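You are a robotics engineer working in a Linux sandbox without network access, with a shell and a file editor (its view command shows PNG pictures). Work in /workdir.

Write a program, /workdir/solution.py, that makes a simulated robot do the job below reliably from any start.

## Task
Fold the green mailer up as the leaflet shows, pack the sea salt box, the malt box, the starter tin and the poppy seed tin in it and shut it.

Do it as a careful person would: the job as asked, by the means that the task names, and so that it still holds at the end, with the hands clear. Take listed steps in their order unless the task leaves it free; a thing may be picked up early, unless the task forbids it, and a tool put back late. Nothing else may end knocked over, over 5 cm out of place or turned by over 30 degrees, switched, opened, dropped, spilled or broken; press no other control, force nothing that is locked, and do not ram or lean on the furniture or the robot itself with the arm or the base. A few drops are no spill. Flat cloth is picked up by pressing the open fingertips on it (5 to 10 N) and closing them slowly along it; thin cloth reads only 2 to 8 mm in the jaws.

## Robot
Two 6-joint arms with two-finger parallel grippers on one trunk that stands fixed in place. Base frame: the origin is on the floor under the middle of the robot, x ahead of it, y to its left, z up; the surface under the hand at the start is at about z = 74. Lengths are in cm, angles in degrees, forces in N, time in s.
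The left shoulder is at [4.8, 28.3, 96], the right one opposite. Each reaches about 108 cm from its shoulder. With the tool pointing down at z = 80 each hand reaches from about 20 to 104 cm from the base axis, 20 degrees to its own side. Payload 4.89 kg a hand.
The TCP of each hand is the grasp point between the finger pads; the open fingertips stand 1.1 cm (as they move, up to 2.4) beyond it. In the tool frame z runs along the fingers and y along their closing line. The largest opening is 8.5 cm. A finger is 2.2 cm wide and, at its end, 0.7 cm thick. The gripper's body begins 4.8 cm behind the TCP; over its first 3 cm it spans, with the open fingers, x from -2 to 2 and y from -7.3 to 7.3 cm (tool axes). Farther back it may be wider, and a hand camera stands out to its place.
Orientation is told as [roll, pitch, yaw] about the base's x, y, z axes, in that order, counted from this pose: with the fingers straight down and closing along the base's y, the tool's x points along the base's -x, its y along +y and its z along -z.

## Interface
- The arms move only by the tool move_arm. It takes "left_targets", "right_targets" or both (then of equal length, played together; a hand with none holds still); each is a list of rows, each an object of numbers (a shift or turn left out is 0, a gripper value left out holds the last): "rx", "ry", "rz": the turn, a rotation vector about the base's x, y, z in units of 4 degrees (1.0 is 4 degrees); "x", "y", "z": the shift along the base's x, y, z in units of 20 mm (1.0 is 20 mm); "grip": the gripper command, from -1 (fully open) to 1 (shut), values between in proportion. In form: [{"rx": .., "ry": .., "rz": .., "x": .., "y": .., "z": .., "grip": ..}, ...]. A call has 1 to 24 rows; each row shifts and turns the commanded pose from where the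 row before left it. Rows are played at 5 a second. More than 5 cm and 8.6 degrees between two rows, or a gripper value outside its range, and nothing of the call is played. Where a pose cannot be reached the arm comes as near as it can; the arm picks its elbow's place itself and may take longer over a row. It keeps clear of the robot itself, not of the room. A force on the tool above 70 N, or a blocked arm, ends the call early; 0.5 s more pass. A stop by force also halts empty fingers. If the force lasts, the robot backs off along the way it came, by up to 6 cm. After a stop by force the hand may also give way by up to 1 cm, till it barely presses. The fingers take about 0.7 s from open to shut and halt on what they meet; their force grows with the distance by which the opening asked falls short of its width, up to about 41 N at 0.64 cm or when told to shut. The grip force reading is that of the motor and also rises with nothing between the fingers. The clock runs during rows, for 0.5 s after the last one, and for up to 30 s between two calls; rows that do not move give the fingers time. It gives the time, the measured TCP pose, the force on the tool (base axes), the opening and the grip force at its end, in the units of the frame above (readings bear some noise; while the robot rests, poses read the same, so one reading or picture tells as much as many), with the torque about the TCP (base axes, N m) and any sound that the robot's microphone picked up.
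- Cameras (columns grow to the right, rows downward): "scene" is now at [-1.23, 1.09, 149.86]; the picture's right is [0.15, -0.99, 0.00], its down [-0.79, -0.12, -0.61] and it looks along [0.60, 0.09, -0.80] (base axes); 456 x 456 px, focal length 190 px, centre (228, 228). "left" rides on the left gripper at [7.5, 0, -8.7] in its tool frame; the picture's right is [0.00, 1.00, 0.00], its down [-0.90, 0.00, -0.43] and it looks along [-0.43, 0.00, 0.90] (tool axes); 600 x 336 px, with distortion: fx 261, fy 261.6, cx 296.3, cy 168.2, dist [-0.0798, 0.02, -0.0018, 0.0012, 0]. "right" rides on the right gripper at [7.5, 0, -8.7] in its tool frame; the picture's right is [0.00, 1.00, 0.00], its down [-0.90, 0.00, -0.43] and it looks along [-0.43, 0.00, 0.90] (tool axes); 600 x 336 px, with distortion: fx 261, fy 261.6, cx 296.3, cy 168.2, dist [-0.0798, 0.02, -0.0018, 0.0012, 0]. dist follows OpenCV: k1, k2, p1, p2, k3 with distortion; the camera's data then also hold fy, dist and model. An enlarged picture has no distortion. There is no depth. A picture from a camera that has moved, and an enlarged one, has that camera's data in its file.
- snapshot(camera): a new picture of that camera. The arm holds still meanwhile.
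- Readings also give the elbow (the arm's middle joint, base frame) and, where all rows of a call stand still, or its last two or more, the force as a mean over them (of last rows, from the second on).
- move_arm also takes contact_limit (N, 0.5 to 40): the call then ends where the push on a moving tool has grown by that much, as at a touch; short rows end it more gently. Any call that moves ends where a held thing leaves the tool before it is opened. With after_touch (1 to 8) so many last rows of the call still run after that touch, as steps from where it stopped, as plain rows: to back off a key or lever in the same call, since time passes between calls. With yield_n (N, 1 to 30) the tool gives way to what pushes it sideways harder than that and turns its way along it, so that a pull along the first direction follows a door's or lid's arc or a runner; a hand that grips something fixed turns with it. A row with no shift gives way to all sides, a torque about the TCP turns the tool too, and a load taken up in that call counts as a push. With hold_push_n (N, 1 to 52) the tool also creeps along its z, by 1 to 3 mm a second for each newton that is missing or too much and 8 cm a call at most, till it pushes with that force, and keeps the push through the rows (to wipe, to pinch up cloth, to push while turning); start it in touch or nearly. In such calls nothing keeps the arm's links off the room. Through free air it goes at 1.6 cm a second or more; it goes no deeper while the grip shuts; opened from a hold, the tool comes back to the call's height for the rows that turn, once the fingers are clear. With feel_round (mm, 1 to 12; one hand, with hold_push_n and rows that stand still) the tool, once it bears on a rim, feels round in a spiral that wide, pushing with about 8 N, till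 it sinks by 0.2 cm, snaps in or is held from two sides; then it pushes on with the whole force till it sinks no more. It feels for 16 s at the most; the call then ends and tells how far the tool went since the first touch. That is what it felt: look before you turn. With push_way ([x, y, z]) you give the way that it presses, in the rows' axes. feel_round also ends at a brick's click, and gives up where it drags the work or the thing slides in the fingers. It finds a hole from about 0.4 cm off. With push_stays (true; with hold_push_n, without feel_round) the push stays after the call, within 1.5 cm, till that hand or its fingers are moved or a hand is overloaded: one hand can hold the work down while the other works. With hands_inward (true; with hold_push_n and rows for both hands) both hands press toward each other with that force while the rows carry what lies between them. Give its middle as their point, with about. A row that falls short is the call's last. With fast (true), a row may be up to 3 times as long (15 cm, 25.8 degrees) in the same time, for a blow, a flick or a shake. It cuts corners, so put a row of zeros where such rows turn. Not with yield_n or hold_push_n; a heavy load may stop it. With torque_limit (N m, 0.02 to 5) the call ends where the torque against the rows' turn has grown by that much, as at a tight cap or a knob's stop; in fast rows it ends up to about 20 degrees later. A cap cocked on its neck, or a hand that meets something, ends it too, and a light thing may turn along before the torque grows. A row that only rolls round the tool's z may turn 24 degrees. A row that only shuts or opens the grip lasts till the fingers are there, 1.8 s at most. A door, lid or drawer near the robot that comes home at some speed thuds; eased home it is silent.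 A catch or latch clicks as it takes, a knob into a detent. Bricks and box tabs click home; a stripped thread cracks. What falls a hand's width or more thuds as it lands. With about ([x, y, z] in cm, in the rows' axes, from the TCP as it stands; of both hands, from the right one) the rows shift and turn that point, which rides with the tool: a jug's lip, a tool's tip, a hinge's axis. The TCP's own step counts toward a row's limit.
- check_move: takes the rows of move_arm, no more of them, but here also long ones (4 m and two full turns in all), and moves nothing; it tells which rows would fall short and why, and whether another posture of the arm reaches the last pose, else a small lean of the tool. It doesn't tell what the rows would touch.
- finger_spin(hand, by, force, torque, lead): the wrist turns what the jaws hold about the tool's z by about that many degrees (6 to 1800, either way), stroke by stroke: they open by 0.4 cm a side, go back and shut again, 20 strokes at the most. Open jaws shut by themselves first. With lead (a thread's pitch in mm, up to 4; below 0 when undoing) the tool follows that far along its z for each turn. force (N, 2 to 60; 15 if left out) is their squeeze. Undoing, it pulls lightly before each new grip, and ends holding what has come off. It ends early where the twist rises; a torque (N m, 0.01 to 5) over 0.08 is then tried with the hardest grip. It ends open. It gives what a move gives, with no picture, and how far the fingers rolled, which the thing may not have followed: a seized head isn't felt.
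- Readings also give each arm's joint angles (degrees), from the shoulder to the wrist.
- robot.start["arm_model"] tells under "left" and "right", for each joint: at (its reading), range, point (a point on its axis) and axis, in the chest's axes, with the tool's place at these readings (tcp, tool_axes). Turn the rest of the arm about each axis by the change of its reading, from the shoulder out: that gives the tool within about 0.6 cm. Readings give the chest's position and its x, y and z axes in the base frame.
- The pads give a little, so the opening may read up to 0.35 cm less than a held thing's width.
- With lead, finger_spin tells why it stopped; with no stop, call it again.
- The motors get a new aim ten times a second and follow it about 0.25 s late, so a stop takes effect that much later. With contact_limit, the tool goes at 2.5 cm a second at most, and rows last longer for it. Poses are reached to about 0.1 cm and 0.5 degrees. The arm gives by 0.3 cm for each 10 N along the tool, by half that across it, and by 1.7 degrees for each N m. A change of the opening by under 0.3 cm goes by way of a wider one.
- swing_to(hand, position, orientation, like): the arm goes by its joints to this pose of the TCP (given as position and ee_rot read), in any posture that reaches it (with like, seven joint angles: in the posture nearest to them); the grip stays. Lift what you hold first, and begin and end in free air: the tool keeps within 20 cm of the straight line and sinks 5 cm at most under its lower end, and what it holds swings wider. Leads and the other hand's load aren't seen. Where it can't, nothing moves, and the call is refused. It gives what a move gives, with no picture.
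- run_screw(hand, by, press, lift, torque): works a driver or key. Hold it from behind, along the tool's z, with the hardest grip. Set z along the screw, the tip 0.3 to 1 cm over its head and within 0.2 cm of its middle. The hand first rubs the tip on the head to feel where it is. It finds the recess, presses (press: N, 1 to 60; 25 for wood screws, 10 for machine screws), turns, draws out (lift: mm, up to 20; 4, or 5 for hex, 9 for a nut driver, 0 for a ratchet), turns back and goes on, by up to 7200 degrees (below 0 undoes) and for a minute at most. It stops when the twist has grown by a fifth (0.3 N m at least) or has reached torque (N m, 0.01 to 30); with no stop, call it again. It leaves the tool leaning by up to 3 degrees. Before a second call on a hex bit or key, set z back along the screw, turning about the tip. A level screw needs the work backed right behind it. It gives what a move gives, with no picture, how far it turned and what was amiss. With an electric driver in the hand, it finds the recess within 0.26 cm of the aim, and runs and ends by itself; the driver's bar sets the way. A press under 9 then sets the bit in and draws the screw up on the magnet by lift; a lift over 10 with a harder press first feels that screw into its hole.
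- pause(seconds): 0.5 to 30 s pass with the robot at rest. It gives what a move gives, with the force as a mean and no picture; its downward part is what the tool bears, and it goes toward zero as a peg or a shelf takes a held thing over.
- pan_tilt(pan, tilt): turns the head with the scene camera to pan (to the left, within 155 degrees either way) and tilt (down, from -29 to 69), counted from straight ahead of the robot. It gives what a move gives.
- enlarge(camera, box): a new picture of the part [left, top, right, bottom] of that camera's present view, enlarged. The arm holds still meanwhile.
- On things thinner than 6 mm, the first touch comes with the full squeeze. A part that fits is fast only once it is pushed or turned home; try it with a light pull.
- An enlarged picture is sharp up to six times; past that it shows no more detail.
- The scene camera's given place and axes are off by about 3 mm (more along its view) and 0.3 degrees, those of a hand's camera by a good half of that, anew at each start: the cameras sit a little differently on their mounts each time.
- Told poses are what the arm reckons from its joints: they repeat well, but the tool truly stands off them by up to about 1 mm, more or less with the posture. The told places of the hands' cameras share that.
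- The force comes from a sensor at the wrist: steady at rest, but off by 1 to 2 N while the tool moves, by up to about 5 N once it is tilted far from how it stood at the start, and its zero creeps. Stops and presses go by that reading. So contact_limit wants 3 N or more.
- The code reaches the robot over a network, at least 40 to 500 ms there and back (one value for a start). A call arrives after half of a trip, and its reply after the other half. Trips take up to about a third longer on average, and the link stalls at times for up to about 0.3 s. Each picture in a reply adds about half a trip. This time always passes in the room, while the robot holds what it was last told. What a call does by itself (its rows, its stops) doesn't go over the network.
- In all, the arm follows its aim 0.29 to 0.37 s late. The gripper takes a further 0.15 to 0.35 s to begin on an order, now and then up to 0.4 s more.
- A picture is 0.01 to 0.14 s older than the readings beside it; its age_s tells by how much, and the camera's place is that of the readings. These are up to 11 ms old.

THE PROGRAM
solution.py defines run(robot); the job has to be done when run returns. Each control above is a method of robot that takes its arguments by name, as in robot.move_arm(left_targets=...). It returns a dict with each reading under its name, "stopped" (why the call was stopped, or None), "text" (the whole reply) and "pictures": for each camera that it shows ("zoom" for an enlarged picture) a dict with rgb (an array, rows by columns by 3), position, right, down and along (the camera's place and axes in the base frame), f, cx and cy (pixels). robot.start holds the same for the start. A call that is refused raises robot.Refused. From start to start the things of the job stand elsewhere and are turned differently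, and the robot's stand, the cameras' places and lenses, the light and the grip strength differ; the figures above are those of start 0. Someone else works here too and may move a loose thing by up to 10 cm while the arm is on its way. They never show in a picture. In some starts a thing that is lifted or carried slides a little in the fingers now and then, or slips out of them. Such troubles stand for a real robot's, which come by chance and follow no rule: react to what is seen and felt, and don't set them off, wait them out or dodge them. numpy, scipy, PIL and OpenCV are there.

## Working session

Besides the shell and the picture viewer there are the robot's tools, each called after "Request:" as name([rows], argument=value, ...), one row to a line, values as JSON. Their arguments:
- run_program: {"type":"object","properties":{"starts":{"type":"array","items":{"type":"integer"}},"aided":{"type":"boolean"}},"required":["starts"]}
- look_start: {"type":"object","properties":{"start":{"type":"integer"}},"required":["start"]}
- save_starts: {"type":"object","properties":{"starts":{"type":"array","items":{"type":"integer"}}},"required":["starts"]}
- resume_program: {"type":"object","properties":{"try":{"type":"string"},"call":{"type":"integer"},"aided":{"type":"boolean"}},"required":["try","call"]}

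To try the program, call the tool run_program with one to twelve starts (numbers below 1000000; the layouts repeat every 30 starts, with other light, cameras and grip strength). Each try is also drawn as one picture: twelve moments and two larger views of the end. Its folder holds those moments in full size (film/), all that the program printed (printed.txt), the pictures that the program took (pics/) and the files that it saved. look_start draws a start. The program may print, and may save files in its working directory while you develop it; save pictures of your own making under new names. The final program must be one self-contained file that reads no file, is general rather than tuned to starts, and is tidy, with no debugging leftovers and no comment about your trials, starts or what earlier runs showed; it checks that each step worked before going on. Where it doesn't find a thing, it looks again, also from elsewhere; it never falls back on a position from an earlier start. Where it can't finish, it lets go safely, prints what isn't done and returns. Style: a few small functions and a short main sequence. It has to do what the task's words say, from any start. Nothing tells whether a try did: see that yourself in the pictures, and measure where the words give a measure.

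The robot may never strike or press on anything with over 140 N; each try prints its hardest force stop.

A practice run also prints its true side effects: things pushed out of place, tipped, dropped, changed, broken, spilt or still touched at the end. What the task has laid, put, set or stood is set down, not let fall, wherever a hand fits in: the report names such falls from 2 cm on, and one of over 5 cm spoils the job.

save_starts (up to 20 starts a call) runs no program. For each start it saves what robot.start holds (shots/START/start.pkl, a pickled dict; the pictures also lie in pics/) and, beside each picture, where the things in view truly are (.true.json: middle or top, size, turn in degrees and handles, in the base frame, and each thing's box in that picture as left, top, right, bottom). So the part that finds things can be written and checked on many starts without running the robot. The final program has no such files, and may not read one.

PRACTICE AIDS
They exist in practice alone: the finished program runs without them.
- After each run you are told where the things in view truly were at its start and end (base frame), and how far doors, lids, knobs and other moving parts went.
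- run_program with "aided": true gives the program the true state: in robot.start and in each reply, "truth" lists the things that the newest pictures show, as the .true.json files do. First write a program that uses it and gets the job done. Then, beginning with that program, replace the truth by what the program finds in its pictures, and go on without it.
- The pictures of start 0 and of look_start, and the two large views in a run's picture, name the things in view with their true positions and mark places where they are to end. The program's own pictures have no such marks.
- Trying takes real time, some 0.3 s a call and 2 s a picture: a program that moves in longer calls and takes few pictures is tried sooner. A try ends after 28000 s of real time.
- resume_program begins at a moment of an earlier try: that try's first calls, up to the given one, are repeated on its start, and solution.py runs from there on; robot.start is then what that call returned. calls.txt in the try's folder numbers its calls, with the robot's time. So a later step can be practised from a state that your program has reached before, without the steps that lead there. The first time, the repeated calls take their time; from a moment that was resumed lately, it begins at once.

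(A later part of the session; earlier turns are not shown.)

```bash
cd /workdir; ls; wc -l p*.py; cat mk.sh
```

```text
clr.py
dev.py
e1.py
e2.py
e3.py
e4.py
e5.py
e6.py
f1.py
f2.py
f3.py
f4.py
f5.py
g1.py
g2.py
g3.py
kin.py
lay.py
lib.py
m1.png
main.py
mk.sh
montage.py
ov.py
p1_base.py
p2_see.py
p3_place.py
p4_fold.py
p5_pack.py
p6_shut.py
p7_main.py
pdev.py
pics
rect.py
runs
shots
solution.py
start0
t.py
t1.py
t10.py
t10b.py
t11.py
t2.py
t3.py
t4.py
t5.py
t6.py
t7.py
t8.py
t9.py
v
xl.py
yl.py
  190 p1_base.py
  293 p2_see.py
  447 p3_place.py
  275 p4_fold.py
   71 p5_pack.py
   98 p6_shut.py
   37 p7_main.py
   89 pdev.py
 1500 total
#!/bin/sh
cat p1_base.py p2_see.py p3_place.py p4_fold.py p5_pack.py p6_shut.py p7_main.py "$@" > solution.py
```

```bash
cd /workdir; cat p1_base.py p2_see.py
```

```text
"""Fold the green mailer, pack the two boxes and the two tins in it, and shut it.

The flat blank is slid to the table's front edge, where a finger can get under it. Its walls are
creased and raised, the side walls are rolled over the ears till their tabs lock, the goods are
set in, and the lid is shut with its wings and flap inside.

Lengths are in cm, angles in degrees. Hand poses are given in the mailer's frame: the origin is
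on the table under the middle of the base panel, u runs to the right, v toward the lid and z up.
A side is +1 for the right and -1 for the left, and also names the hand of that side. A pose is
[fingertip point, orientation, opening]; whatever is left out or None stays as it was.
"""
import re
from contextlib import suppress
from itertools import chain, zip_longest

import cv2
import numpy as np
from scipy.spatial.transform import Rotation

HAND = {-1: 'left', 1: 'right'}
POINTING_DOWN = np.diag([-1.0, 1.0, -1.0])
STILL = [None]
blend = np.interp


class Trouble(Exception):
    """A step has not worked."""


def check(passed, otherwise):
    if not passed:
        raise Trouble(otherwise)


# ---------------------------------------------------------------- geometry

def vec(*values):
    return np.array(values, float)


def cos_sin(angle):
    return np.cos(np.radians(angle)), np.sin(np.radians(angle))


def wrap(angle, period=360):
    return (angle + period / 2) % period - period / 2


def turn(x=0.0, y=0.0, z=0.0):
    """The matrix of a rotation vector."""
    return cv2.Rodrigues(np.radians(vec(x, y, z)))[0]


def turn_between(first, second):
    return np.degrees(Rotation.from_matrix(second @ first.T).as_rotvec())


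def tool(camera=-90, lean_u=0, lean_v=0):
    """Fingers down, the camera toward the given bearing, the wrist leaning toward +u and +v."""
    return turn(-lean_v, lean_u) @ turn(z=camera + 180) @ POINTING_DOWN


def finger_length(opening):
    """How far the fingertips stand beyond the TCP."""
    return 2.39 + 5.7 * (np.sqrt(1 - (opening / 11.4 - 0.105) ** 2) - 0.9945)


def against(point, normal, axes, gap=0.15):
    """The pose in which the shut fingertips bear on a card with this normal at this point."""
    normal = vec(*normal)
    offset = gap + 1.1 * abs(axes[:, 0] @ normal) + 0.7 * abs(axes[:, 1] @ normal)
    return [vec(*point) + offset * normal, axes, 0]


# ---------------------------------------------------------------- the arms

class Arms:
    """Moves the fingertips through poses in the mailer's frame."""

    def __init__(self, robot):
        self.robot, self.reply = robot, robot.start
        self.origin, self.axes = vec(70, 0, 74), turn(z=-90)
        self.opening = {side: min(8.5, self.width(side)) for side in HAND}
        self.aim, self.clicks = {}, 0
        self.sync()

    def to_robot(self, points):
        return points @ self.axes.T + self.origin

    def to_mailer(self, points):
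        return (points - self.origin) @ self.axes

    def width(self, side):
        return self.reply[HAND[side] + '_width']

    def force(self, side):
        return vec(*self.reply[HAND[side] + '_wrist_force']) @ self.axes

    def measured(self, side):
        angles = self.reply[HAND[side] + '_ee_rot']
        axes = Rotation.from_euler('xyz', angles, degrees=True).as_matrix() @ POINTING_DOWN
        return vec(*self.reply[HAND[side] + '_position']), axes

    def sync(self, sides=HAND):
        self.aim.update({side: self.measured(side) for side in sides})

    def tip(self, side, measured=False):
        place, axes = self.measured(side) if measured else self.aim[side]
        return self.to_mailer(place + axes[:, 2] * finger_length(self.opening[side]))

    def orientation(self, side):
        return self.axes.T @ self.aim[side][1]

    def drawn_back(self, side, distance):
        return self.tip(side) - self.orientation(side)[:, 2] * distance

    def paths(self, poses, step):
        """Each hand's poses with as many between them as the rows need; the hands keep in step."""
        paths = {side: [(self.tip(side), self.orientation(side), self.opening[side])] for side in poses}
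        for targets in zip_longest(*poses.values()):
            legs, count = [], 1
            for path, pose in zip(paths.values(), targets):
                pose = (pose + [None, None])[:3] if isinstance(pose, list) else [pose, None, None]
                point, axes, opening = (old if new is None else new for old, new in zip(path[-1], pose))
                shift, spin, spread = point - path[-1][0], turn_between(path[-1][1], axes), opening - path[-1][2]
                legs.append((*path[-1], shift, spin, spread))
                count = max(count, np.linalg.norm(shift) / step, abs(spread) / 2.5,
                            np.linalg.norm(spin) / min(8, 4 * step + 2))
            for path, (point, axes, opening, shift, spin, spread) in zip(paths.values(), legs):
                path += [(point + part * shift, turn(*part * spin) @ axes, opening + part * spread)
                         for part in np.linspace(0, 1, int(count + 0.999) + 1)[1:]]
        return {side: path[1:] for side, path in paths.items()}

    def rows(self, side, path):
        """The rows that lead along a path, and the aim after them."""
        rows, aim, before = [], self.aim[side], self.opening[side]
        for point, axes, opening in path:
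            axes = self.axes @ axes
            place = self.to_robot(point) - axes[:, 2] * finger_length(opening)
            steps = np.round([*(place - aim[0]) / 2, *turn_between(aim[1], axes) / 4], 2)
            rows.append(dict(zip(('x', 'y', 'z', 'rx', 'ry', 'rz'), map(float, steps))))
            if abs(opening - before) > 1e-6:
                rows[-1]['grip'] = float(np.clip(1 - opening / 4.25, -1, 1))
            aim, before = (aim[0] + 2 * steps[:3], turn(*4 * steps[3:]) @ aim[1]), opening
        return rows, aim

    def move(self, poses, step=3.5, carrying=False, yielding=False, **options):
        """Take the hands through their poses together; tell why they were stopped, if they were."""
        paths, done = self.paths(poses, step), 0
        while done < max(map(len, paths.values())):
            targets = {}
            for side, path in paths.items():
                part = path[done:done + 24]
                targets[HAND[side] + '_targets'], self.aim[side] = self.rows(side, part)
                self.opening[side] = part[-1][2]
            self.reply = self.robot.move_arm(**targets, **options)
            self.clicks += ''.join(re.findall('heard:.*', self.reply['text'])).count('click')
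            stopped = self.reply['stopped']
            if stopped:
                self.sync()
                if 'left the tool' in stopped and not carrying:
                    done += max(0, int(re.search(r'row (\d+)', stopped).group(1)) - 1)
                    self.opening.update({side: path[done][2] + 1e-3 for side, path in paths.items()})
                    continue
                check(carrying or 'contact_limit' in options, 'a hand was stopped: ' + stopped)
                return stopped
            if 'hold_push_n' in options:
                self.sync(paths)
            elif not yielding and any(np.linalg.norm(self.measured(s)[0] - self.aim[s][0]) > 1 for s in paths):
                self.sync(paths)
                raise Trouble('a hand did not get to its place')
            done += 24
        return None

    def go(self, side, poses, step=3.5, **options):
        return self.move({side: poses}, step, **options)

    def grip(self, side, opening, **options):
        self.go(side, [[None, None, opening], STILL, STILL], **options)

    def hold_down(self, side, force):
        """Press the card under the fingers on the table, and leave the push on."""
        touched = self.go(side, [self.tip(side) - (0, 0, 2.6)], 0.3, contact_limit=4)
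        check(touched, 'the fingers found no card to hold down')
        self.go(side, [STILL] * 5, hold_push_n=force, push_way=[0, 0, -1], push_stays=True)

    def stop_holding(self, side):
        self.go(side, [self.tip(side) + (0, 0, 2.5), STILL], yielding=True)
        self.sync([side])


# ---------------------------------------------------------------- the mailer's shape

def mailer_panels():
    """For each panel of the flat blank: its parent, a point on its hinge, the hinge's axis and its outline."""
    def whole(*half):
        return [*half, *((-u, v) for u, v in reversed(half))]

    ear = [(9, 5.7), (14, 5.7), (14, 9.8), (11.7, 11.2), (9, 11.3)]
    wing = [(8.2, 11.8), (9, 11.85), (10, 12.2), (11, 13), (12, 14.1), (13.4, 16.2), (13.4, 19.7), (8.2, 21.4)]
    panels = {
        'base': (None, (0, 0), (1, 0), whole((9.33, -5.4), (9.33, 5.4))),
        'front': ('base', (0, -5.4), (-1, 0), whole((9.1, -5.4), (9.1, -11.5))),
        'back': ('base', (0, 5.4), (1, 0), whole((9.1, 5.4), (9.1, 11.5))),
        'lid': ('back', (0, 11.5), (1, 0), whole((8.2, 11.5), (8.2, 21.95))),
        'flap': ('lid', (0, 21.95), (1, 0), whole((7.7, 21.95), (7.7, 25.5), (7.1, 26.9), (5.7, 27.5))),
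    }
    for side in HAND:
        for name, parent, outline in (
                ('front ear', 'front', [(u, -v) for u, v in ear]),
                ('back ear', 'back', ear),
                ('wing', 'lid', wing),
                ('outer', 'base', [(9.33, -5.55), (15.42, -5.55), (15.42, 5.55), (9.33, 5.55)]),
                ('top', ('outer', side), [(15.42, -5.55), (16.1, -5.55), (16.1, 5.55), (15.42, 5.55)]),
                ('inner', ('top', side), [(16.1, -5.1), (22.2, -4.85), (22.2, 4.85), (16.1, 5.1)])):
            outline = [(side * u, v) for u, v in outline]
            panels[name, side] = parent, outline[0], (0, -side), outline
    return {name: (parent, vec(*point, 0), vec(*axis, 0), np.c_[outline, np.zeros(len(outline))])
            for name, (parent, point, axis, outline) in panels.items()}


def along_outline(corners, spacing=0.4):
    """Points along a panel's outline, and their outward normals."""
    points, normals = [], []
    for start, end in zip(corners, np.roll(corners, -1, 0)):
        count = int(np.linalg.norm(end - start) / spacing) + 1
        normal = np.cross(end - start, (0, 0, 1)) / np.linalg.norm(end - start)
        points += list(np.linspace(start, end, 2 * count + 1)[1::2])
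        normals += [normal * np.sign(normal @ (start - corners.mean(0)))] * count
    return np.array(points), np.array(normals)


PANELS = mailer_panels()
EDGES = {name: along_outline(panel[3]) for name, panel in PANELS.items()}
HALF_CARD = 0.15


def frames(mailer):
    """Each panel's turn and shift, for a mailer given by x, y, z, yaw and the angles of its folds."""
    found = {}
    for name, (parent, point, axis, _) in PANELS.items():
        if parent is None:
            found[name] = turn(z=mailer['yaw']), vec(mailer['x'], mailer['y'], mailer['z'] + HALF_CARD)
        else:
            (axes, shift), fold = found[parent], turn(*axis * mailer.get(name, 0))
            found[name] = axes @ fold, axes @ (point - fold @ point) + shift
    return found


def outlines(mailer):
    return [PANELS[name][3] @ axes.T + shift for name, (axes, shift) in frames(mailer).items()]


# ---------------------------------------------------------------- seeing

class Picture:
    """An undistorted picture and its camera, whose place may be corrected by a turn and a shift."""

    def __init__(self, data, correction=(np.eye(3), np.zeros(3))):
        self.lens = np.array([[data['f'], 0, data['cx'] - 0.5],
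                              [0, data.get('fy', data['f']), data['cy'] - 0.5], [0, 0, 1]])
        self.rgb = np.float32(data['rgb'])
        if data.get('dist') is not None:
            self.rgb = cv2.undistort(self.rgb, self.lens, vec(*data['dist']))
        self.place = correction[0] @ data['position'] + correction[1]
        self.axes = np.array([data['right'], data['down'], data['along']]) @ correction[0].T

    def project(self, points):
        seen = (points - self.place) @ self.axes.T @ self.lens.T
        return seen[..., :2] / np.maximum(seen[..., 2:], 1)

    def ground(self, pixels, z):
        """The points at this height that the pixels show."""
        rays = np.insert(pixels, 2, 1, axis=-1) @ np.linalg.inv(self.lens).T @ self.axes
        return self.place + rays * (z - self.place[2]) / rays[..., 2:]

    def read(self, points):
        return sample(self.rgb, self.project(points))


def sample(image, pixels):
    return cv2.remap(image, np.float32(pixels), None, cv2.INTER_LINEAR)


def hull(points):
    return cv2.convexHull(np.float32(points))[:, 0]


def draw(shape, polygons):
    mask = np.zeros(shape[:2], np.uint8)
    for polygon in polygons:
        cv2.fillPoly(mask, [np.int32(np.round(np.clip(polygon, -5000, 5000) * 16))], 1, shift=4)
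    return mask


def without_specks(mask, size=7):
    return cv2.morphologyEx(np.uint8(mask), cv2.MORPH_OPEN, np.ones((size, size))) > 0


def tints(rgb):
    """How much red outweighs green, and green outweighs blue, whatever the brightness."""
    red, green, blue = np.moveaxis(rgb, -1, 0)
    return (red - green) / (red + green + 20), (green - blue) / (green + blue + 20)


def greenness(rgb):
    """About 0.2 on the card, 0 on grey or blue things and -0.1 on the wood."""
    red, yellow = tints(rgb)
    return np.minimum(-red, np.maximum(3 * yellow, 0))


def is_white(red, yellow, level):
    return (abs(red) < 0.07) & (abs(yellow - 0.02) < 0.09) & (level > 85)


def shows_card(picture, points):
    return greenness(picture.read(points)) > 0.07


def silhouette(picture, mailer):
    """The points of each panel that should lie on the mailer's outline, and their normals in the picture."""
    covered = draw(picture.rgb.shape, map(picture.project, outlines(mailer)))
    points, normals = {}, []
    for name, (axes, shift) in frames(mailer).items():
        edge, outward = EDGES[name]
        edge = edge + (0, 0, HALF_CARD * np.sign((picture.place - shift) @ axes[:, 2]))
        at, out, on = (picture.project((edge + 0.1 * step) @ axes.T + shift)
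                       for step in (0, outward, np.cross(outward, (0, 0, 1))))
        normal = (on - at)[:, ::-1] * (1, -1)
        normal *= np.sign(np.sum(normal * (out - at), 1))[:, None] / (np.hypot(*normal.T)[:, None] + 1e-9)
        near = sample(covered, at[:, None] + normal[:, None] * vec(3, 4, 6)[:, None]).any(1)
        keep = ~near & np.all((at > 4) & (at < vec(*covered.shape[::-1]) - 5), 1)
        points[name] = edge[keep]
        normals.append(normal[keep])
    return points, np.concatenate(normals)


def find_edges(green, pixels, normals, span):
    """How far along each normal the card gives way to the table; NaN where it nowhere does."""
    steps = np.arange(-span - 3, span + 4)
    profile = sample(green, pixels[:, None] + normals[:, None] * steps[:, None])
    inside, outside = profile[:, :-6] + profile[:, 1:-5], profile[:, 5:-1] + profile[:, 6:]
    before, after = profile[:, 3:-3] - 0.04, profile[:, 4:-2] - 0.04
    offsets = steps[3:-3] + before / np.maximum(before - after, 1e-6)
    offsets[~((inside > 0.16) & (outside < -0.06) & (before >= 0) & (after < 0))] = np.inf
    nearest = offsets[np.arange(len(offsets)), np.abs(offsets).argmin(1)]
    return np.where(np.isfinite(nearest), nearest, np.nan)


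def fit_mailer(picture, guess, free, span=16):
    """Fit the values named in free (each with its likely error) to the outline in a picture.

    The outline may also be shrunk all round, as the green ends a little before the card does.
    Also tells how many points of the outline were found where they should be.
    """
    green = greenness(cv2.GaussianBlur(picture.rgb, (0, 0), 0.8))
    mailer, free = {**dict.fromkeys(free, 0), **guess, 'shrunk': 0.7}, {**free, 'shrunk': 0.7}
    start, prior = vec(*(mailer[name] for name in free)), np.diag(1 / vec(*free.values()))

    def projected(state):
        return np.concatenate([picture.project(points[name] @ axes.T + shift)
                               for name, (axes, shift) in frames(state).items()]) - state['shrunk'] * normals

    for width in np.geomspace(span, 3, 8):
        points, normals = silhouette(picture, mailer)
        check(len(normals), 'the mailer is out of sight')
        pixels = projected(mailer)
        offsets = find_edges(green, pixels, normals, int(width))
        slopes = np.array([np.sum((projected({**mailer, name: mailer[name] + 0.05}) - pixels) * normals, 1) / 0.05
                           for name in free]).T
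        known, values = np.isfinite(offsets), vec(*(mailer[name] for name in free))
        change = np.zeros(len(free))
        for _ in range(4):
            weights = 0.3 / np.hypot(1, (offsets - slopes @ change)[known] / (width / 4))
            change = np.linalg.lstsq(np.r_[slopes[known] * weights[:, None], prior],
                                     np.r_[offsets[known] * weights, prior @ (start - values)], rcond=None)[0]
        mailer.update(zip(free, values + change))
    return mailer, np.sum(np.abs(offsets) < 2)


def find_fold(picture, mailer, fold, angles):
    """The angle of a fold at which the panels' cut edges, which are brown, lie best on those in a picture."""
    def lines(panels, width):
        pixels = [np.int32(np.round(picture.project(corners))) for corners in panels]
        return cv2.polylines(np.zeros(green.shape, np.uint8), pixels, True, 1, width) > 0

    green = np.clip(greenness(cv2.GaussianBlur(picture.rgb, (0, 0), 0.8)), 0, 0.2)
    edges = cv2.dilate(green, np.ones((7, 7))) - cv2.erode(green, np.ones((3, 3))) - 0.025
    flat, bent = (outlines({**mailer, fold: angle}) for angle in (0, 90))
    edges[lines([one for one, other in zip(flat, bent) if np.allclose(one, other)], 9)] = 0
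    return max(angles, key=lambda angle: edges[lines(outlines({**mailer, fold: angle}), 1)].sum())


CELL = 0.5
GRID = np.stack(np.meshgrid(np.arange(35, 125, CELL), np.arange(-70, 70, CELL), 0, indexing='ij'), -1)[:, :, 0]


def on_grid(points):
    return (points[..., 1::-1] - GRID[0, 0, 1::-1]) / CELL


def search_mailer(picture, guess, turns):
    """The rough place of a mailer of known shape anywhere on the table, or None."""
    green = np.float32(shows_card(picture, GRID + (0, 0, guess['z'])))
    best = 0.4, None
    for yaw in guess['yaw'] + turns:
        shadows = [picture.ground(picture.project(corners), guess['z']) for corners in outlines({**guess, 'yaw': yaw})]
        shape = draw((193, 193), [(corners[:, 1::-1] - (guess['y'], guess['x'])) / CELL + 96 for corners in shadows])
        score = cv2.filter2D(green, -1, 2.0 * shape - cv2.dilate(shape, np.ones((13, 13))), borderType=0)
        x, y, _ = GRID.reshape(-1, 3)[score.argmax()]
        if score.max() / shape.sum() > best[0]:
            best = score.max() / shape.sum(), {**guess, 'x': x, 'y': y, 'yaw': yaw}
    return best[1]


def find_table_edge(picture, height, y):
    """The table's front edge in a picture from above: its x at the given y, and its bearing from the y axis."""
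    across, along = np.arange(45, 80, 0.2), np.arange(-30, 30, 0.5)
    best = 0, None
    for bearing in np.arange(-12, 12.1, 0.25):
        x = across[:, None] - along * np.tan(np.radians(bearing))
        rgb = picture.read(np.stack(np.broadcast_arrays(x, y + along, height), -1))
        warmth = rgb[..., 0] - rgb[..., 2]
        bare = (greenness(rgb) < 0.04) & (rgb.max(-1) > 25)
        rise = (np.clip(warmth[4:] - warmth[:-4], -60, 60) * (bare[4:] & bare[:-4])).sum(1)
        rise = np.convolve(rise, (1, 2, 3, 2, 1), 'same') / 9
        if rise.max() > best[0]:
            best = rise.max(), (across[rise.argmax() + 2], bearing)
    return best[1] if best[0] > 400 else None


RIM = np.array([cos_sin(angle) for angle in range(0, 360, 15)])
BRICK = np.array([(x, y, z) for x in (-1, 1) for y in (-1, 1) for z in (-1, 1)])
DISC = np.array([(x, y, z) for x, y in RIM for z in (-1, 1)])
BOX_POSTURES = [BRICK * half for half in ((2.9, 1.9, 0.95), (2.9, 0.95, 1.9), (1.9, 0.95, 2.9))]
TIN_POSTURES = [DISC * (2.45, 2.45, 0.95), DISC[:, (0, 2, 1)] * (2.45, 0.95, 2.45)]
COLOURS = {
    'sea salt box': is_white,
    'malt box': lambda red, yellow, level: (red > 0.02) & (red < 0.2) & (yellow > 0.31),
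    'starter tin': lambda red, yellow, level: (red > 0.08) & (red > yellow + 0.04),
    'poppy seed tin': lambda red, yellow, level: (red < 0.03) & (yellow < -0.06),
}


class Good:
    """One of the things to pack, as it lies: its corners in the robot's frame, and how well it was seen."""

    def __init__(self, name, shape, centre, yaw, misfit):
        self.name, self.centre, self.yaw, self.misfit = name, centre, yaw, misfit
        self.size = np.ptp(shape, axis=0)
        self.corners = shape @ turn(z=yaw).T + centre


def fit_good(picture, name, blob, floor):
    """The place and posture in which a thing's outline matches a patch of pixels best."""
    extent, fits = (blob @ RIM.T).max(0), []
    for posture, shape in enumerate(BOX_POSTURES if 'box' in name else TIN_POSTURES):
        centre = picture.ground((blob.min(0) + blob.max(0)) / 2, floor + shape[:, 2].max())
        slopes = RIM @ (picture.project(centre + np.eye(3)[:2]) - picture.project(centre)).T
        scale = np.sqrt(2 * np.mean(slopes ** 2))
        for yaw in range(0, 180, 2 if posture == 0 and 'box' in name else 10):
            error = extent - (picture.project(shape @ turn(z=yaw).T + centre) @ RIM.T).max(0)
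            error += np.clip(-error.mean(), 0, 1.2 + 0.1 * scale)  # the colour fades at the outline
            shift = np.linalg.lstsq(slopes, error, rcond=None)[0]
            misfit = np.sqrt(np.mean((error - slopes @ shift) ** 2)) / scale
            fits.append((misfit + 0.08 * (posture > 0), yaw, posture, centre + (*shift, 0), shape))
    misfit, yaw, _, centre, shape = min(fits, key=lambda fit: fit[:3])
    return Good(name, shape, centre, yaw, misfit)


def find_good(picture, name, floor, near, within):
    """The best match for a thing within some distance of a point, or None."""
    rgb = cv2.GaussianBlur(picture.rgb, (0, 0), 0.7)
    scale = picture.lens[0, 0] / np.linalg.norm(near - picture.place)
    patch = np.uint8(COLOURS[name](*tints(rgb), rgb[..., 1]))
    for operation, size in ((cv2.MORPH_OPEN, 0.15), (cv2.MORPH_CLOSE, 0.8), (cv2.MORPH_OPEN, 0.5)):
        kernel = cv2.getStructuringElement(cv2.MORPH_ELLIPSE, (int(size * scale) | 1,) * 2)
        patch = cv2.morphologyEx(patch, operation, kernel)
    blobs = [hull(blob) for blob in cv2.findContours(patch, cv2.RETR_EXTERNAL, 1)[0]]
    goods = [fit_good(picture, name, blob, floor) for blob in blobs if 3 < cv2.contourArea(blob) / scale ** 2 < 90]
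    goods = [good for good in goods if good.misfit < 0.3 and np.linalg.norm(good.centre - near) < within]
    return min(goods, key=lambda good: good.misfit, default=None)
```

```bash
cd /workdir; cat p3_place.py
```

```text
# ---------------------------------------------------------------- the table and what is on it

TABLE = 74.0
POSE = {'x': 2, 'y': 2, 'yaw': 6}


class Job(Arms):
    """The robot with what it knows of the mailer, the goods and the table."""

    def __init__(self, robot):
        super().__init__(robot)
        self.head = Picture(robot.snapshot(camera='scene')['pictures']['scene'])
        self.correction = np.eye(3), np.zeros(3)
        self.mailer = self.edge = self.bare = self.tall = None
        self.goods = {}

    def look(self, point, radius):
        """An enlarged picture from the head, round a point in the robot's frame."""
        half = self.head.lens[0, 0] * radius / ((point - self.head.place) @ self.head.axes[2])
        middle = np.clip(self.head.project(point), half, vec(*self.head.rgb.shape[1::-1]) - half)
        box = [int(value) for value in (*middle - half, *middle + half)]
        return Picture(self.robot.enlarge(camera='scene', box=box)['pictures']['zoom'], self.correction)

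    def look_from(self, side):
        self.go(side, [STILL, STILL], yielding=True)
        return Picture(self.robot.snapshot(camera=HAND[side])['pictures'][HAND[side]])

    def reaches(self, side, pose):
        rows, _ = self.rows(side, [pose])
        return 'would fall short' not in self.robot.check_move(**{HAND[side] + '_targets': rows})['text']

    def take_frame(self, mailer):
        self.origin, self.axes = vec(mailer['x'], mailer['y'], TABLE), turn(z=mailer['yaw'])

    def park(self):
        """Take both hands up and out of the head's view."""
        self.move({side: [np.maximum(self.tip(side), (-99, -99, 14)),
                          [self.to_mailer(vec(54, -46 * side, TABLE + 20)), tool(), 0]] for side in HAND}, 4.5)


def views_from_above(job):
    """Pictures of the table from the hands' cameras, for what the head does not show."""
    for side in HAND:
        for x, y in ((68, 32), (88, 30), (78, 22)):
            job.go(side, [[job.to_mailer(vec(x, -y * side, TABLE + 26)), tool(), 0]], 4.5)
            yield job.look_from(side)
        job.park()


def locate_blank(job):
    """Find the flat blank anywhere on the table."""
    job.park()
    for picture in chain([job.look(vec(80, 0, TABLE), 42)], views_from_above(job)):
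        guess = search_mailer(picture, blank_about(vec(80, 0, TABLE), 0), np.arange(-180, 180, 4))
        if guess:
            job.mailer, found = fit_mailer(picture, guess, POSE)
            if found > 150:
                return
    raise Trouble('the flat mailer was not found')


def calibrate(job):
    """Find the table's edge, and correct the head's camera by two opposite views from a hand."""
    for _ in range(3):
        locate_blank(job)
        before, fits, edges = job.mailer, [], []
        side = 1 if pivot(before)[1] < 0 else -1
        above = job.to_mailer(vec(min(pivot(before)[0], 76), pivot(before)[1], TABLE + 22))
        for way in (side, -side):
            job.go(side, [[above, tool()], [above + (7 * way, 0, 0), tool(90 - 90 * way)]], 4.5)
            picture = job.look_from(side)
            fits.append(fit_mailer(picture, before, {**POSE, 'z': 1}, span=24)[0])
            edges.append(find_table_edge(picture, TABLE, 0))
        locate_blank(job)
        if all(edges) and apart(before, job.mailer) < 0.4 and apart(*fits) < 1.5:
            x, y, yaw = (np.mean([fit[key] for fit in fits]) for key in POSE)
            spin = turn(z=yaw - before['yaw'])
            job.correction = spin, vec(x, y, 0) - spin @ (before['x'], before['y'], 0)
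            job.edge = np.mean(edges, axis=0)
            return
    raise Trouble("the table's edge was not found")


def apart(first, second):
    """Roughly how far the mailer has moved between two poses."""
    shift = np.hypot(first['x'] - second['x'], first['y'] - second['y'])
    return shift + 0.15 * abs(wrap(first['yaw'] - second['yaw']))


def edge_x(job, y):
    return job.edge[0] - y * np.tan(np.radians(job.edge[1]))


def survey(job, names):
    """Find the named goods on the table, and return the pictures of it."""
    pictures = [job.look(vec(82, y, TABLE), 33) for y in (27, -27)]
    missing = set(names)
    for group in chain([pictures], ([picture] for picture in views_from_above(job))):
        for name in sorted(missing):
            seen = [find_good(picture, name, TABLE, vec(82, job.mailer['y'], TABLE), 58) for picture in group]
            seen = [good for good in seen if good and -2 < good.centre[0] - job.edge[0] < 48]
            if seen:
                job.goods[name] = min(seen, key=lambda good: good.misfit)
                missing.remove(name)
        if not missing:
            return pictures
    raise Trouble('not found: ' + ', '.join(sorted(missing)))


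def map_table(job, pictures):
    """Mark where the wood is bare but for the job's things, and where other things may stand up.

    Any coloured patch may stand up, unless it is printed on white paper.
    """
    job.bare, job.tall = np.zeros((2, *GRID.shape[:2]), bool)
    for picture in pictures:
        rgb = cv2.GaussianBlur(picture.rgb, (0, 0), 1)
        red, yellow = tints(rgb)
        own = outlines(job.mailer) + [good.corners for good in job.goods.values()]
        own = cv2.dilate(draw(red.shape, [hull(picture.project(corners)) for corners in own]), np.ones((13, 13))) > 0
        other = without_specks(~(own | (abs(red - 0.115) < 0.075) & (abs(yellow - 0.21) < 0.1)))
        white = without_specks(other & is_white(red, yellow, rgb[..., 1]), 3)
        coloured = without_specks(other & (np.hypot(red, yellow) > 0.12) & without_specks(~white, 61))
        job.bare |= sample(np.uint8(~other), picture.project(GRID + (0, 0, TABLE))) > 0
        for height in (3, 4.5, 6):
            job.tall |= sample(np.uint8(coloured), picture.project(GRID + (0, 0, TABLE + height))) > 0
    behind_edge = GRID[..., 0] - edge_x(job, GRID[..., 1])
    job.bare &= behind_edge > 0
    job.tall &= behind_edge > 5


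def distance_to(mask):
    return cv2.distanceTransform(np.uint8(mask == 0), cv2.DIST_L2, 5) * CELL


# ---------------------------------------------------------------- handling the goods

GRIP_HEIGHT = 0.55
CARRY_HEIGHT = 3.5


def obstacles(job, but):
    """Points on everything that a hand should keep clear of, in the mailer's frame."""
    points = [GRID[job.tall] + (0, 0, TABLE + height) for height in (2, 4, 6.5)]
    points += [EDGES[name][0] @ axes.T + shift for name, (axes, shift) in frames(job.mailer).items()]
    points += [(good.corners + np.roll(good.corners, shift, 0)) / 2
               for name, good in job.goods.items() if name != but for shift in (0, 2, 4)]
    points = job.to_mailer(np.concatenate(points))
    return points[points[:, 2] > 0.6]


def clearance(points, pose):
    """About how near the gripper comes to any of the points."""
    point, axes, opening = pose
    x, y, depth = ((points - point) @ axes * (1, 1, -1)).T
    half, links = opening / 2, 6.1 + opening / 8.5
    wide = blend(depth, (0, 0.6, 3.8, 4.2, 8, 10.5, 12, 21),
                 (half + 0.7, half + 1.25, half + 1.25, half + 2.6, links, links, 3.7, 5))
    ahead = blend(depth, (3.8, 6, 9, 10, 14, 17), (1.1, 1.9, 1.9, 9.3, 9.3, 5))
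    behind = blend(depth, (3.8, 6, 9, 10), (1.1, 1.9, 1.9, 5))
    return np.max([abs(y) - wide, x - ahead, -x - behind, -depth], axis=0).min(initial=9)


def leaning(bearing, lean):
    """Pads upright, the camera toward the bearing and the wrist leaning that way too."""
    return turn(z=bearing + 90) @ tool(-90, 0, -lean)


def side_of(job, name):
    return 1 if job.to_mailer(job.goods[name].centre)[0] > 0 else -1


def grip_point(job, good, lean):
    """Where the fingertips take a thing: low, but clear of the table."""
    height = max(GRIP_HEIGHT, 0.25 + 1.1 * cos_sin(lean)[1])
    return job.to_mailer(good.centre) + (0, 0, good.size[2] / 2 - 1.9 + height)


def suits_tray(good, lean, width):
    return lean < 20 and width == good.size[1]


def choose_grasp(job, side, good):
    """The bearing, lean and width of the best grasp."""
    points, options = obstacles(job, good.name), []
    along = good.yaw - np.degrees(np.arctan2(job.axes[1, 0], job.axes[0, 0]))
    is_round = good.size[0] == good.size[1]
    for offset in range(0, 360, 15 if is_round else 90):
        bearing, width = wrap(along + offset + 90) - 90, good.size[1 if offset % 180 == 0 else 0]
        for lean in (8, 18, 28, 38):
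            room = min(clearance(points, [grip_point(job, good, lean), leaning(bearing, lean), width + 2.2]), 1.5)
            cost = 0.9 * (not suits_tray(good, lean, width)) - room + abs(bearing + 90) / 400 + lean / 100
            if abs(bearing + 90) < 105 and room > -0.3:
                options.append((cost, bearing, lean, width))
    for _, bearing, lean, width in sorted(options):
        if job.reaches(side, [grip_point(job, good, lean) + (0, 1, 0), leaning(bearing, lean), width + 2.2]):
            return bearing, lean, width
    raise Trouble(f'the {good.name} lies where it cannot be gripped')


def travel(job, side, pose, **options):
    """Go to a pose over the table, round the outside of the mailer if that stands up."""
    start, end = job.tip(side), pose[0]
    ways = []
    if np.linalg.norm((end - start)[:2]) > 6 or np.linalg.norm(turn_between(job.orientation(side), pose[1])) > 45:
        height = max(end[2], min(start[2], 9), CARRY_HEIGHT)
        first, last = vec(*start[:2], max(start[2], height)), vec(*end[:2], height)
        out, back = (vec(side * max(side * u, 25 if job.mailer.get('back') else 0), v, z) for u, v, z in (first, last))
        lean = np.degrees(np.arccos(-max(job.orientation(side)[2, 2], pose[1][2, 2], -0.99)))
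        ways = [first, out, [None, leaning(-90, lean)], back, [None, *pose[1:]], last]
    return job.go(side, ways + [pose], **options)


def pick_up(job, side, name):
    """Grip a thing after a close look at it. Returns the grasp, or None if it is lost or missed."""
    height = 9
    for _ in range(6):
        good = job.goods[name]
        bearing, lean, width = grasp = choose_grasp(job, side, good)
        axes = leaning(bearing, lean)
        travel(job, side, [grip_point(job, good, lean) - height * axes[:, 2], axes, width + 2.2])
        seen = find_good(job.look_from(side), name, good.centre[2] - good.size[2] / 2, good.centre, 14)
        if seen is None and height == 9:
            return None
        job.goods[name] = seen or good
        steady = seen and np.linalg.norm(seen.centre - good.centre) < 0.7
        if steady and height < 9:
            break
        height = 3.8 if seen else 9
    else:
        return None
    point = grip_point(job, seen, lean)
    job.go(side, [point - 2.5 * axes[:, 2], point], 0.6, contact_limit=6)
    if job.tip(side)[2] < point[2] + 0.4:
        job.grip(side, 0)
        if abs(job.width(side) - width + 0.15) < 0.5:
            return grasp
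        job.grip(side, width + 2.2)
    job.go(side, [job.drawn_back(side, 9)])
    return None


def put_down(job, side, point, width):
    """Lower what the hand holds till it stands, let go and draw back. False if it was lost."""
    stopped = job.width(side) < width - 1 or job.go(side, [point - (0, 0, 0.7)], 0.3, carrying=True, contact_limit=4)
    held = job.width(side) > width - 1
    job.grip(side, width + 0.6, yielding=True)
    job.go(side, [job.drawn_back(side, 9)])
    return held and bool(stopped)


def free_spot(job, side, name, needed):
    """The nearest place to set a thing down, away from the area that is needed."""
    others = [hull(on_grid(good.corners)) for key, good in job.goods.items() if key != name]
    room = np.min([distance_to(needed) - 5, distance_to(~job.bare) - 5, distance_to(job.tall) - 8.5,
                   distance_to(draw(GRID.shape, others)) - 6, 90 - GRID[..., 0],
                   side * job.to_mailer(GRID)[..., 0] - 15], axis=0)
    way = np.linalg.norm((GRID - job.goods[name].centre)[..., :2], axis=-1)
    best = (np.minimum(room, 0.5) - way / 40).argmax()
    check(room.flat[best] > -2.5, f'there is no room to set the {name} aside')
    return job.to_mailer(GRID.reshape(-1, 3)[best] + (0, 0, TABLE))


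def set_aside(job, side, name, grasp, needed):
    """Put the held thing down on free table, a box with its long side toward the robot."""
    _, lean, width = grasp
    good, spot = job.goods[name], free_spot(job, side, name, needed) + (0, 0, GRIP_HEIGHT)
    bearing = -90 + 70 * side if width > good.size[1] else -90
    if not travel(job, side, [spot + (0, 0, 2), leaning(bearing, lean), 0], carrying=True):
        put_down(job, side, spot, width)


# ---------------------------------------------------------------- sliding the blank into place

OVERHANG = 7.0   # from the middle of the base to the table's edge, when the folding begins
DRAW_IN = 5.0    # how far the mailer is moved on to the table once its front wall stands
FRONT_CORNER = {side: vec(14 * side, -5.55, 0) for side in HAND}
BACK_CORNER = {side: vec(14 * side, 5.55, 0) for side in HAND}
FLAP_CORNER = {side: vec(8.2 * side, 21.5, 0) for side in HAND}


def pivot(mailer):
    """The middle of the smallest circle round the flat blank."""
    return vec(mailer['x'], mailer['y'], TABLE) + turn(z=mailer['yaw']) @ (0, 4.6, 0)


def blank_about(point, yaw):
    x, y, _ = point - turn(z=yaw) @ (0, 4.6, 0)
    return {'x': x, 'y': y, 'z': TABLE, 'yaw': yaw}


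def corner_point(blank, corner, offset=(1.4, 1.1)):
    """Where a fingertip stands in one of the blank's inner corners, in the robot's frame."""
    return vec(blank['x'], blank['y'], TABLE) + turn(z=blank['yaw']) @ (corner + np.sign(corner) * (*offset, 0))


def stroke(blank, shift, spin):
    count = int(max(abs(spin) / 5, np.linalg.norm(shift) / 2)) + 1
    return [blank_about(pivot(blank) + part * shift, blank['yaw'] + part * spin)
            for part in np.linspace(0, 1, count + 1)]


def strain(job, blank, corners, shifts):
    """For each shift of the blank along x, how badly the fingertips would stand in these corners."""
    left, right = tips = [corner_point(blank, corner) for corner in corners]
    out_of_reach = [np.hypot(x + shifts - 6, y + 42 * side) - 89.5 for side, (x, y, _) in zip(HAND, tips)]
    off_the_table = [edge_x(job, y) - 0.6 - x - shifts for x, y, _ in tips]
    slant = np.degrees(np.arctan2(right[0] - left[0], left[1] - right[1]))
    return (3 * np.maximum(out_of_reach, 0) ** 2 + 0.5 * np.maximum(off_the_table, 0) ** 2).sum(0) \
        + 0.05 * max(abs(slant) - 50, 0) ** 2


def plan_turn(job, blank, goal):
    """The first stroke of the easiest way to turn the blank square, at pairs of opposite corners."""
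    wanted, ahead = wrap(goal['yaw'] - blank['yaw']), pivot(goal) + (4, 0, 0) - pivot(blank)
    way, shifts = int(np.sign(wanted)), np.arange(-30, 30, 0.25)
    pairs = [(BACK_CORNER[-way], FRONT_CORNER[way]), *((FRONT_CORNER[side], FLAP_CORNER[-side]) for side in HAND)]
    pairs += [pair[::-1] for pair in pairs]
    poses = stroke(blank, vec(0, np.clip(ahead[1], -0.07 * abs(wanted), 0.07 * abs(wanted)), 0), wanted)
    strains = np.array([[strain(job, pose, pair, shifts) for pair in pairs] for pose in poses])
    effort = vec(*(1, 0.1, 0.1) * 2)[:, None, None] * (shifts[:, None] - shifts) ** 2
    going_on = strains + np.maximum(ahead[0] - shifts, 0.1 * (shifts - ahead[0]))
    best = going_on.copy()
    for step in reversed(range(len(poses) - 1)):
        going_on[step] = strains[step] + (effort + best[step + 1][:, None]).min(2)
        best[step] = np.minimum(going_on[step], strains[step] + 10 + going_on[step].min(0))
    shift = np.abs(shifts).argmin()
    pair = going_on[0, :, shift].argmin()
    for step in range(1, len(poses)):
        shift = (effort[pair, shift] + best[step, pair]).argmin()
        poses[step]['x'] += shifts[shift]
        if best[step, pair, shift] < going_on[step, pair, shift]:
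            break
    return pairs[pair], poses[:step + 1]


def plan_stroke(job, blank, goal):
    """Two corners for the left and the right fingertip, and the poses through which they take the blank.

    The blank is either pushed straight at two like corners or turned at two opposite ones. It is
    never driven by the edges of both ears, between which the fingers would wedge and buckle it.
    """
    wanted, axes = wrap(goal['yaw'] - blank['yaw']), turn(z=goal['yaw'])
    u, v, _ = (pivot(goal) - pivot(blank)) @ axes
    if abs(wanted) > np.clip(2.5 * abs(v), 2.5, 20):
        return plan_turn(job, blank, goal)
    corners = BACK_CORNER if v < 0 else FRONT_CORNER
    return (corners[-1], corners[1]), stroke(blank, axes @ (np.clip(u, -abs(v), abs(v)), v, 0), wanted)


def in_place(blank, goal):
    _, v, _ = vec(blank['x'] - goal['x'], blank['y'] - goal['y'], 0) @ turn(z=goal['yaw'])
    return abs(v) < 0.6 and abs(wrap(blank['yaw'] - goal['yaw'])) < 3


def plan_slide(job, goal):
    """All the poses that the blank is to pass through."""
    poses = [job.mailer]
    for _ in range(6):
        if not in_place(poses[-1], goal):
            poses += plan_stroke(job, poses[-1], goal)[1]
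    return poses


def area_round(mailer, *boxes):
    """The part of the table under boxes that are given by half width, half depth and middle v."""
    boxes = [BRICK[[0, 2, 6, 4]] * (width, depth, 0) + (0, v, 0) for width, depth, v in boxes]
    return draw(GRID.shape, [on_grid(box @ turn(z=mailer['yaw']).T + (mailer['x'], mailer['y'], 0)) for box in boxes])


def area_needed(poses):
    """The part of the table that the blank sweeps, and that the folding takes at its last pose."""
    swept = draw(GRID.shape, [on_grid(corners) for pose in poses for corners in outlines(pose)])
    return swept | area_round(poses[-1], (19, 20, 8), (23, 8.5, DRAW_IN / 2), (26, 2, DRAW_IN))


def in_the_way(job, needed):
    room = distance_to(needed)
    return [name for name, good in job.goods.items() if sample(room, on_grid(good.corners)[None]).min() < 1.2]


def choose_goal(job):
    """The place at the table's edge with the most room for the hands and the fewest goods in the way."""
    options, tall = [], distance_to(job.tall)
    for y in range(-10, 11, 2):
        goal = {'x': edge_x(job, y) + OVERHANG, 'y': y, 'z': TABLE, 'yaw': job.edge[1] - 90}
        poses = plan_slide(job, goal)
        ends = on_grid(vec(goal['x'] + DRAW_IN, poses[-1]['y'], 0) + np.outer((-1, 1), (0, 30, 0)))
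        cramped = max(0, 10 - sample(tall, ends[None]).min())
        cost = cramped + len(in_the_way(job, area_needed(poses))) + abs(poses[-1]['y']) / 8
        options.append((cost + abs(poses[-1]['y'] - y) / 4, y, goal))
    return min(options)[2]


def slide_blank(job, corners, poses):
    """Stand a fingertip on the table in each of two corners, and push the blank through its poses.

    The fingers push with their narrow sides, as their backs tend to climb on the card.
    """
    (u, v, _), at_flap = corners[0], max(corner[1] for corner in corners) > 20
    across = at_flap and u * v * (poses[-1]['yaw'] - poses[0]['yaw']) > 0
    tip, camera = (vec(1.1, 0.65), 0) if across else (vec(0.65, 1.1), 90)
    camera += 180 * (abs(wrap(poses[len(poses) // 2]['yaw'] + camera)) < 90)
    play = (0.3, 0.3) if at_flap else (0.65, 0)

    def at(side, blank, gap, height):
        point = corner_point(blank, corners[side > 0], tip + gap) + (0, 0, height)
        return [job.to_mailer(point), job.axes.T @ turn(z=blank['yaw']) @ tool(camera), 0]

    job.move({side: [at(side, poses[0], 1.2, height) for height in (7, 2.5)] for side in HAND}, 4)
    now, found = fit_mailer(job.look(pivot(poses[0]), 28), poses[0], POSE, span=8)
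    if found < 100 or apart(now, poses[0]) > 0.8:
        return
    height = {}
    for side in HAND:
        job.go(side, [at(side, poses[0], 1.2, 0.6)], 0.5, contact_limit=5)
        touched = job.go(side, [at(side, poses[0], 1.2, -0.35)], 0.12, contact_limit=4)
        height[side] = 0.04 + (job.tip(side)[2] if touched else 0.05)
        if height[side] > 0.26:
            return
        job.go(side, [at(side, poses[0], 1.2, height[side])])
    job.move({side: [at(side, pose, play, height[side]) for pose in poses + poses[-1:]]
              + [at(side, poses[-1], 1, height[side] + 0.1)] for side in HAND}, 1, contact_limit=12)


def place_blank(job):
    """Clear the goods from its way and bring the blank square to the table's edge, front wall overhanging."""
    goal = None
    for _ in range(16):
        locate_blank(job)
        map_table(job, survey(job, COLOURS))
        goal = goal or choose_goal(job)
        job.take_frame(goal)
        needed = area_needed(plan_slide(job, goal))
        for name in in_the_way(job, needed)[:1]:
            side = side_of(job, name)
            grasp = pick_up(job, side, name)
            if grasp:
                set_aside(job, side, name, grasp, needed)
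            break
        else:
            if in_place(job.mailer, goal):
                return job.take_frame(job.mailer)
            slide_blank(job, *plan_stroke(job, job.mailer, goal))
    raise Trouble("the flat mailer could not be brought to the table's edge")
```

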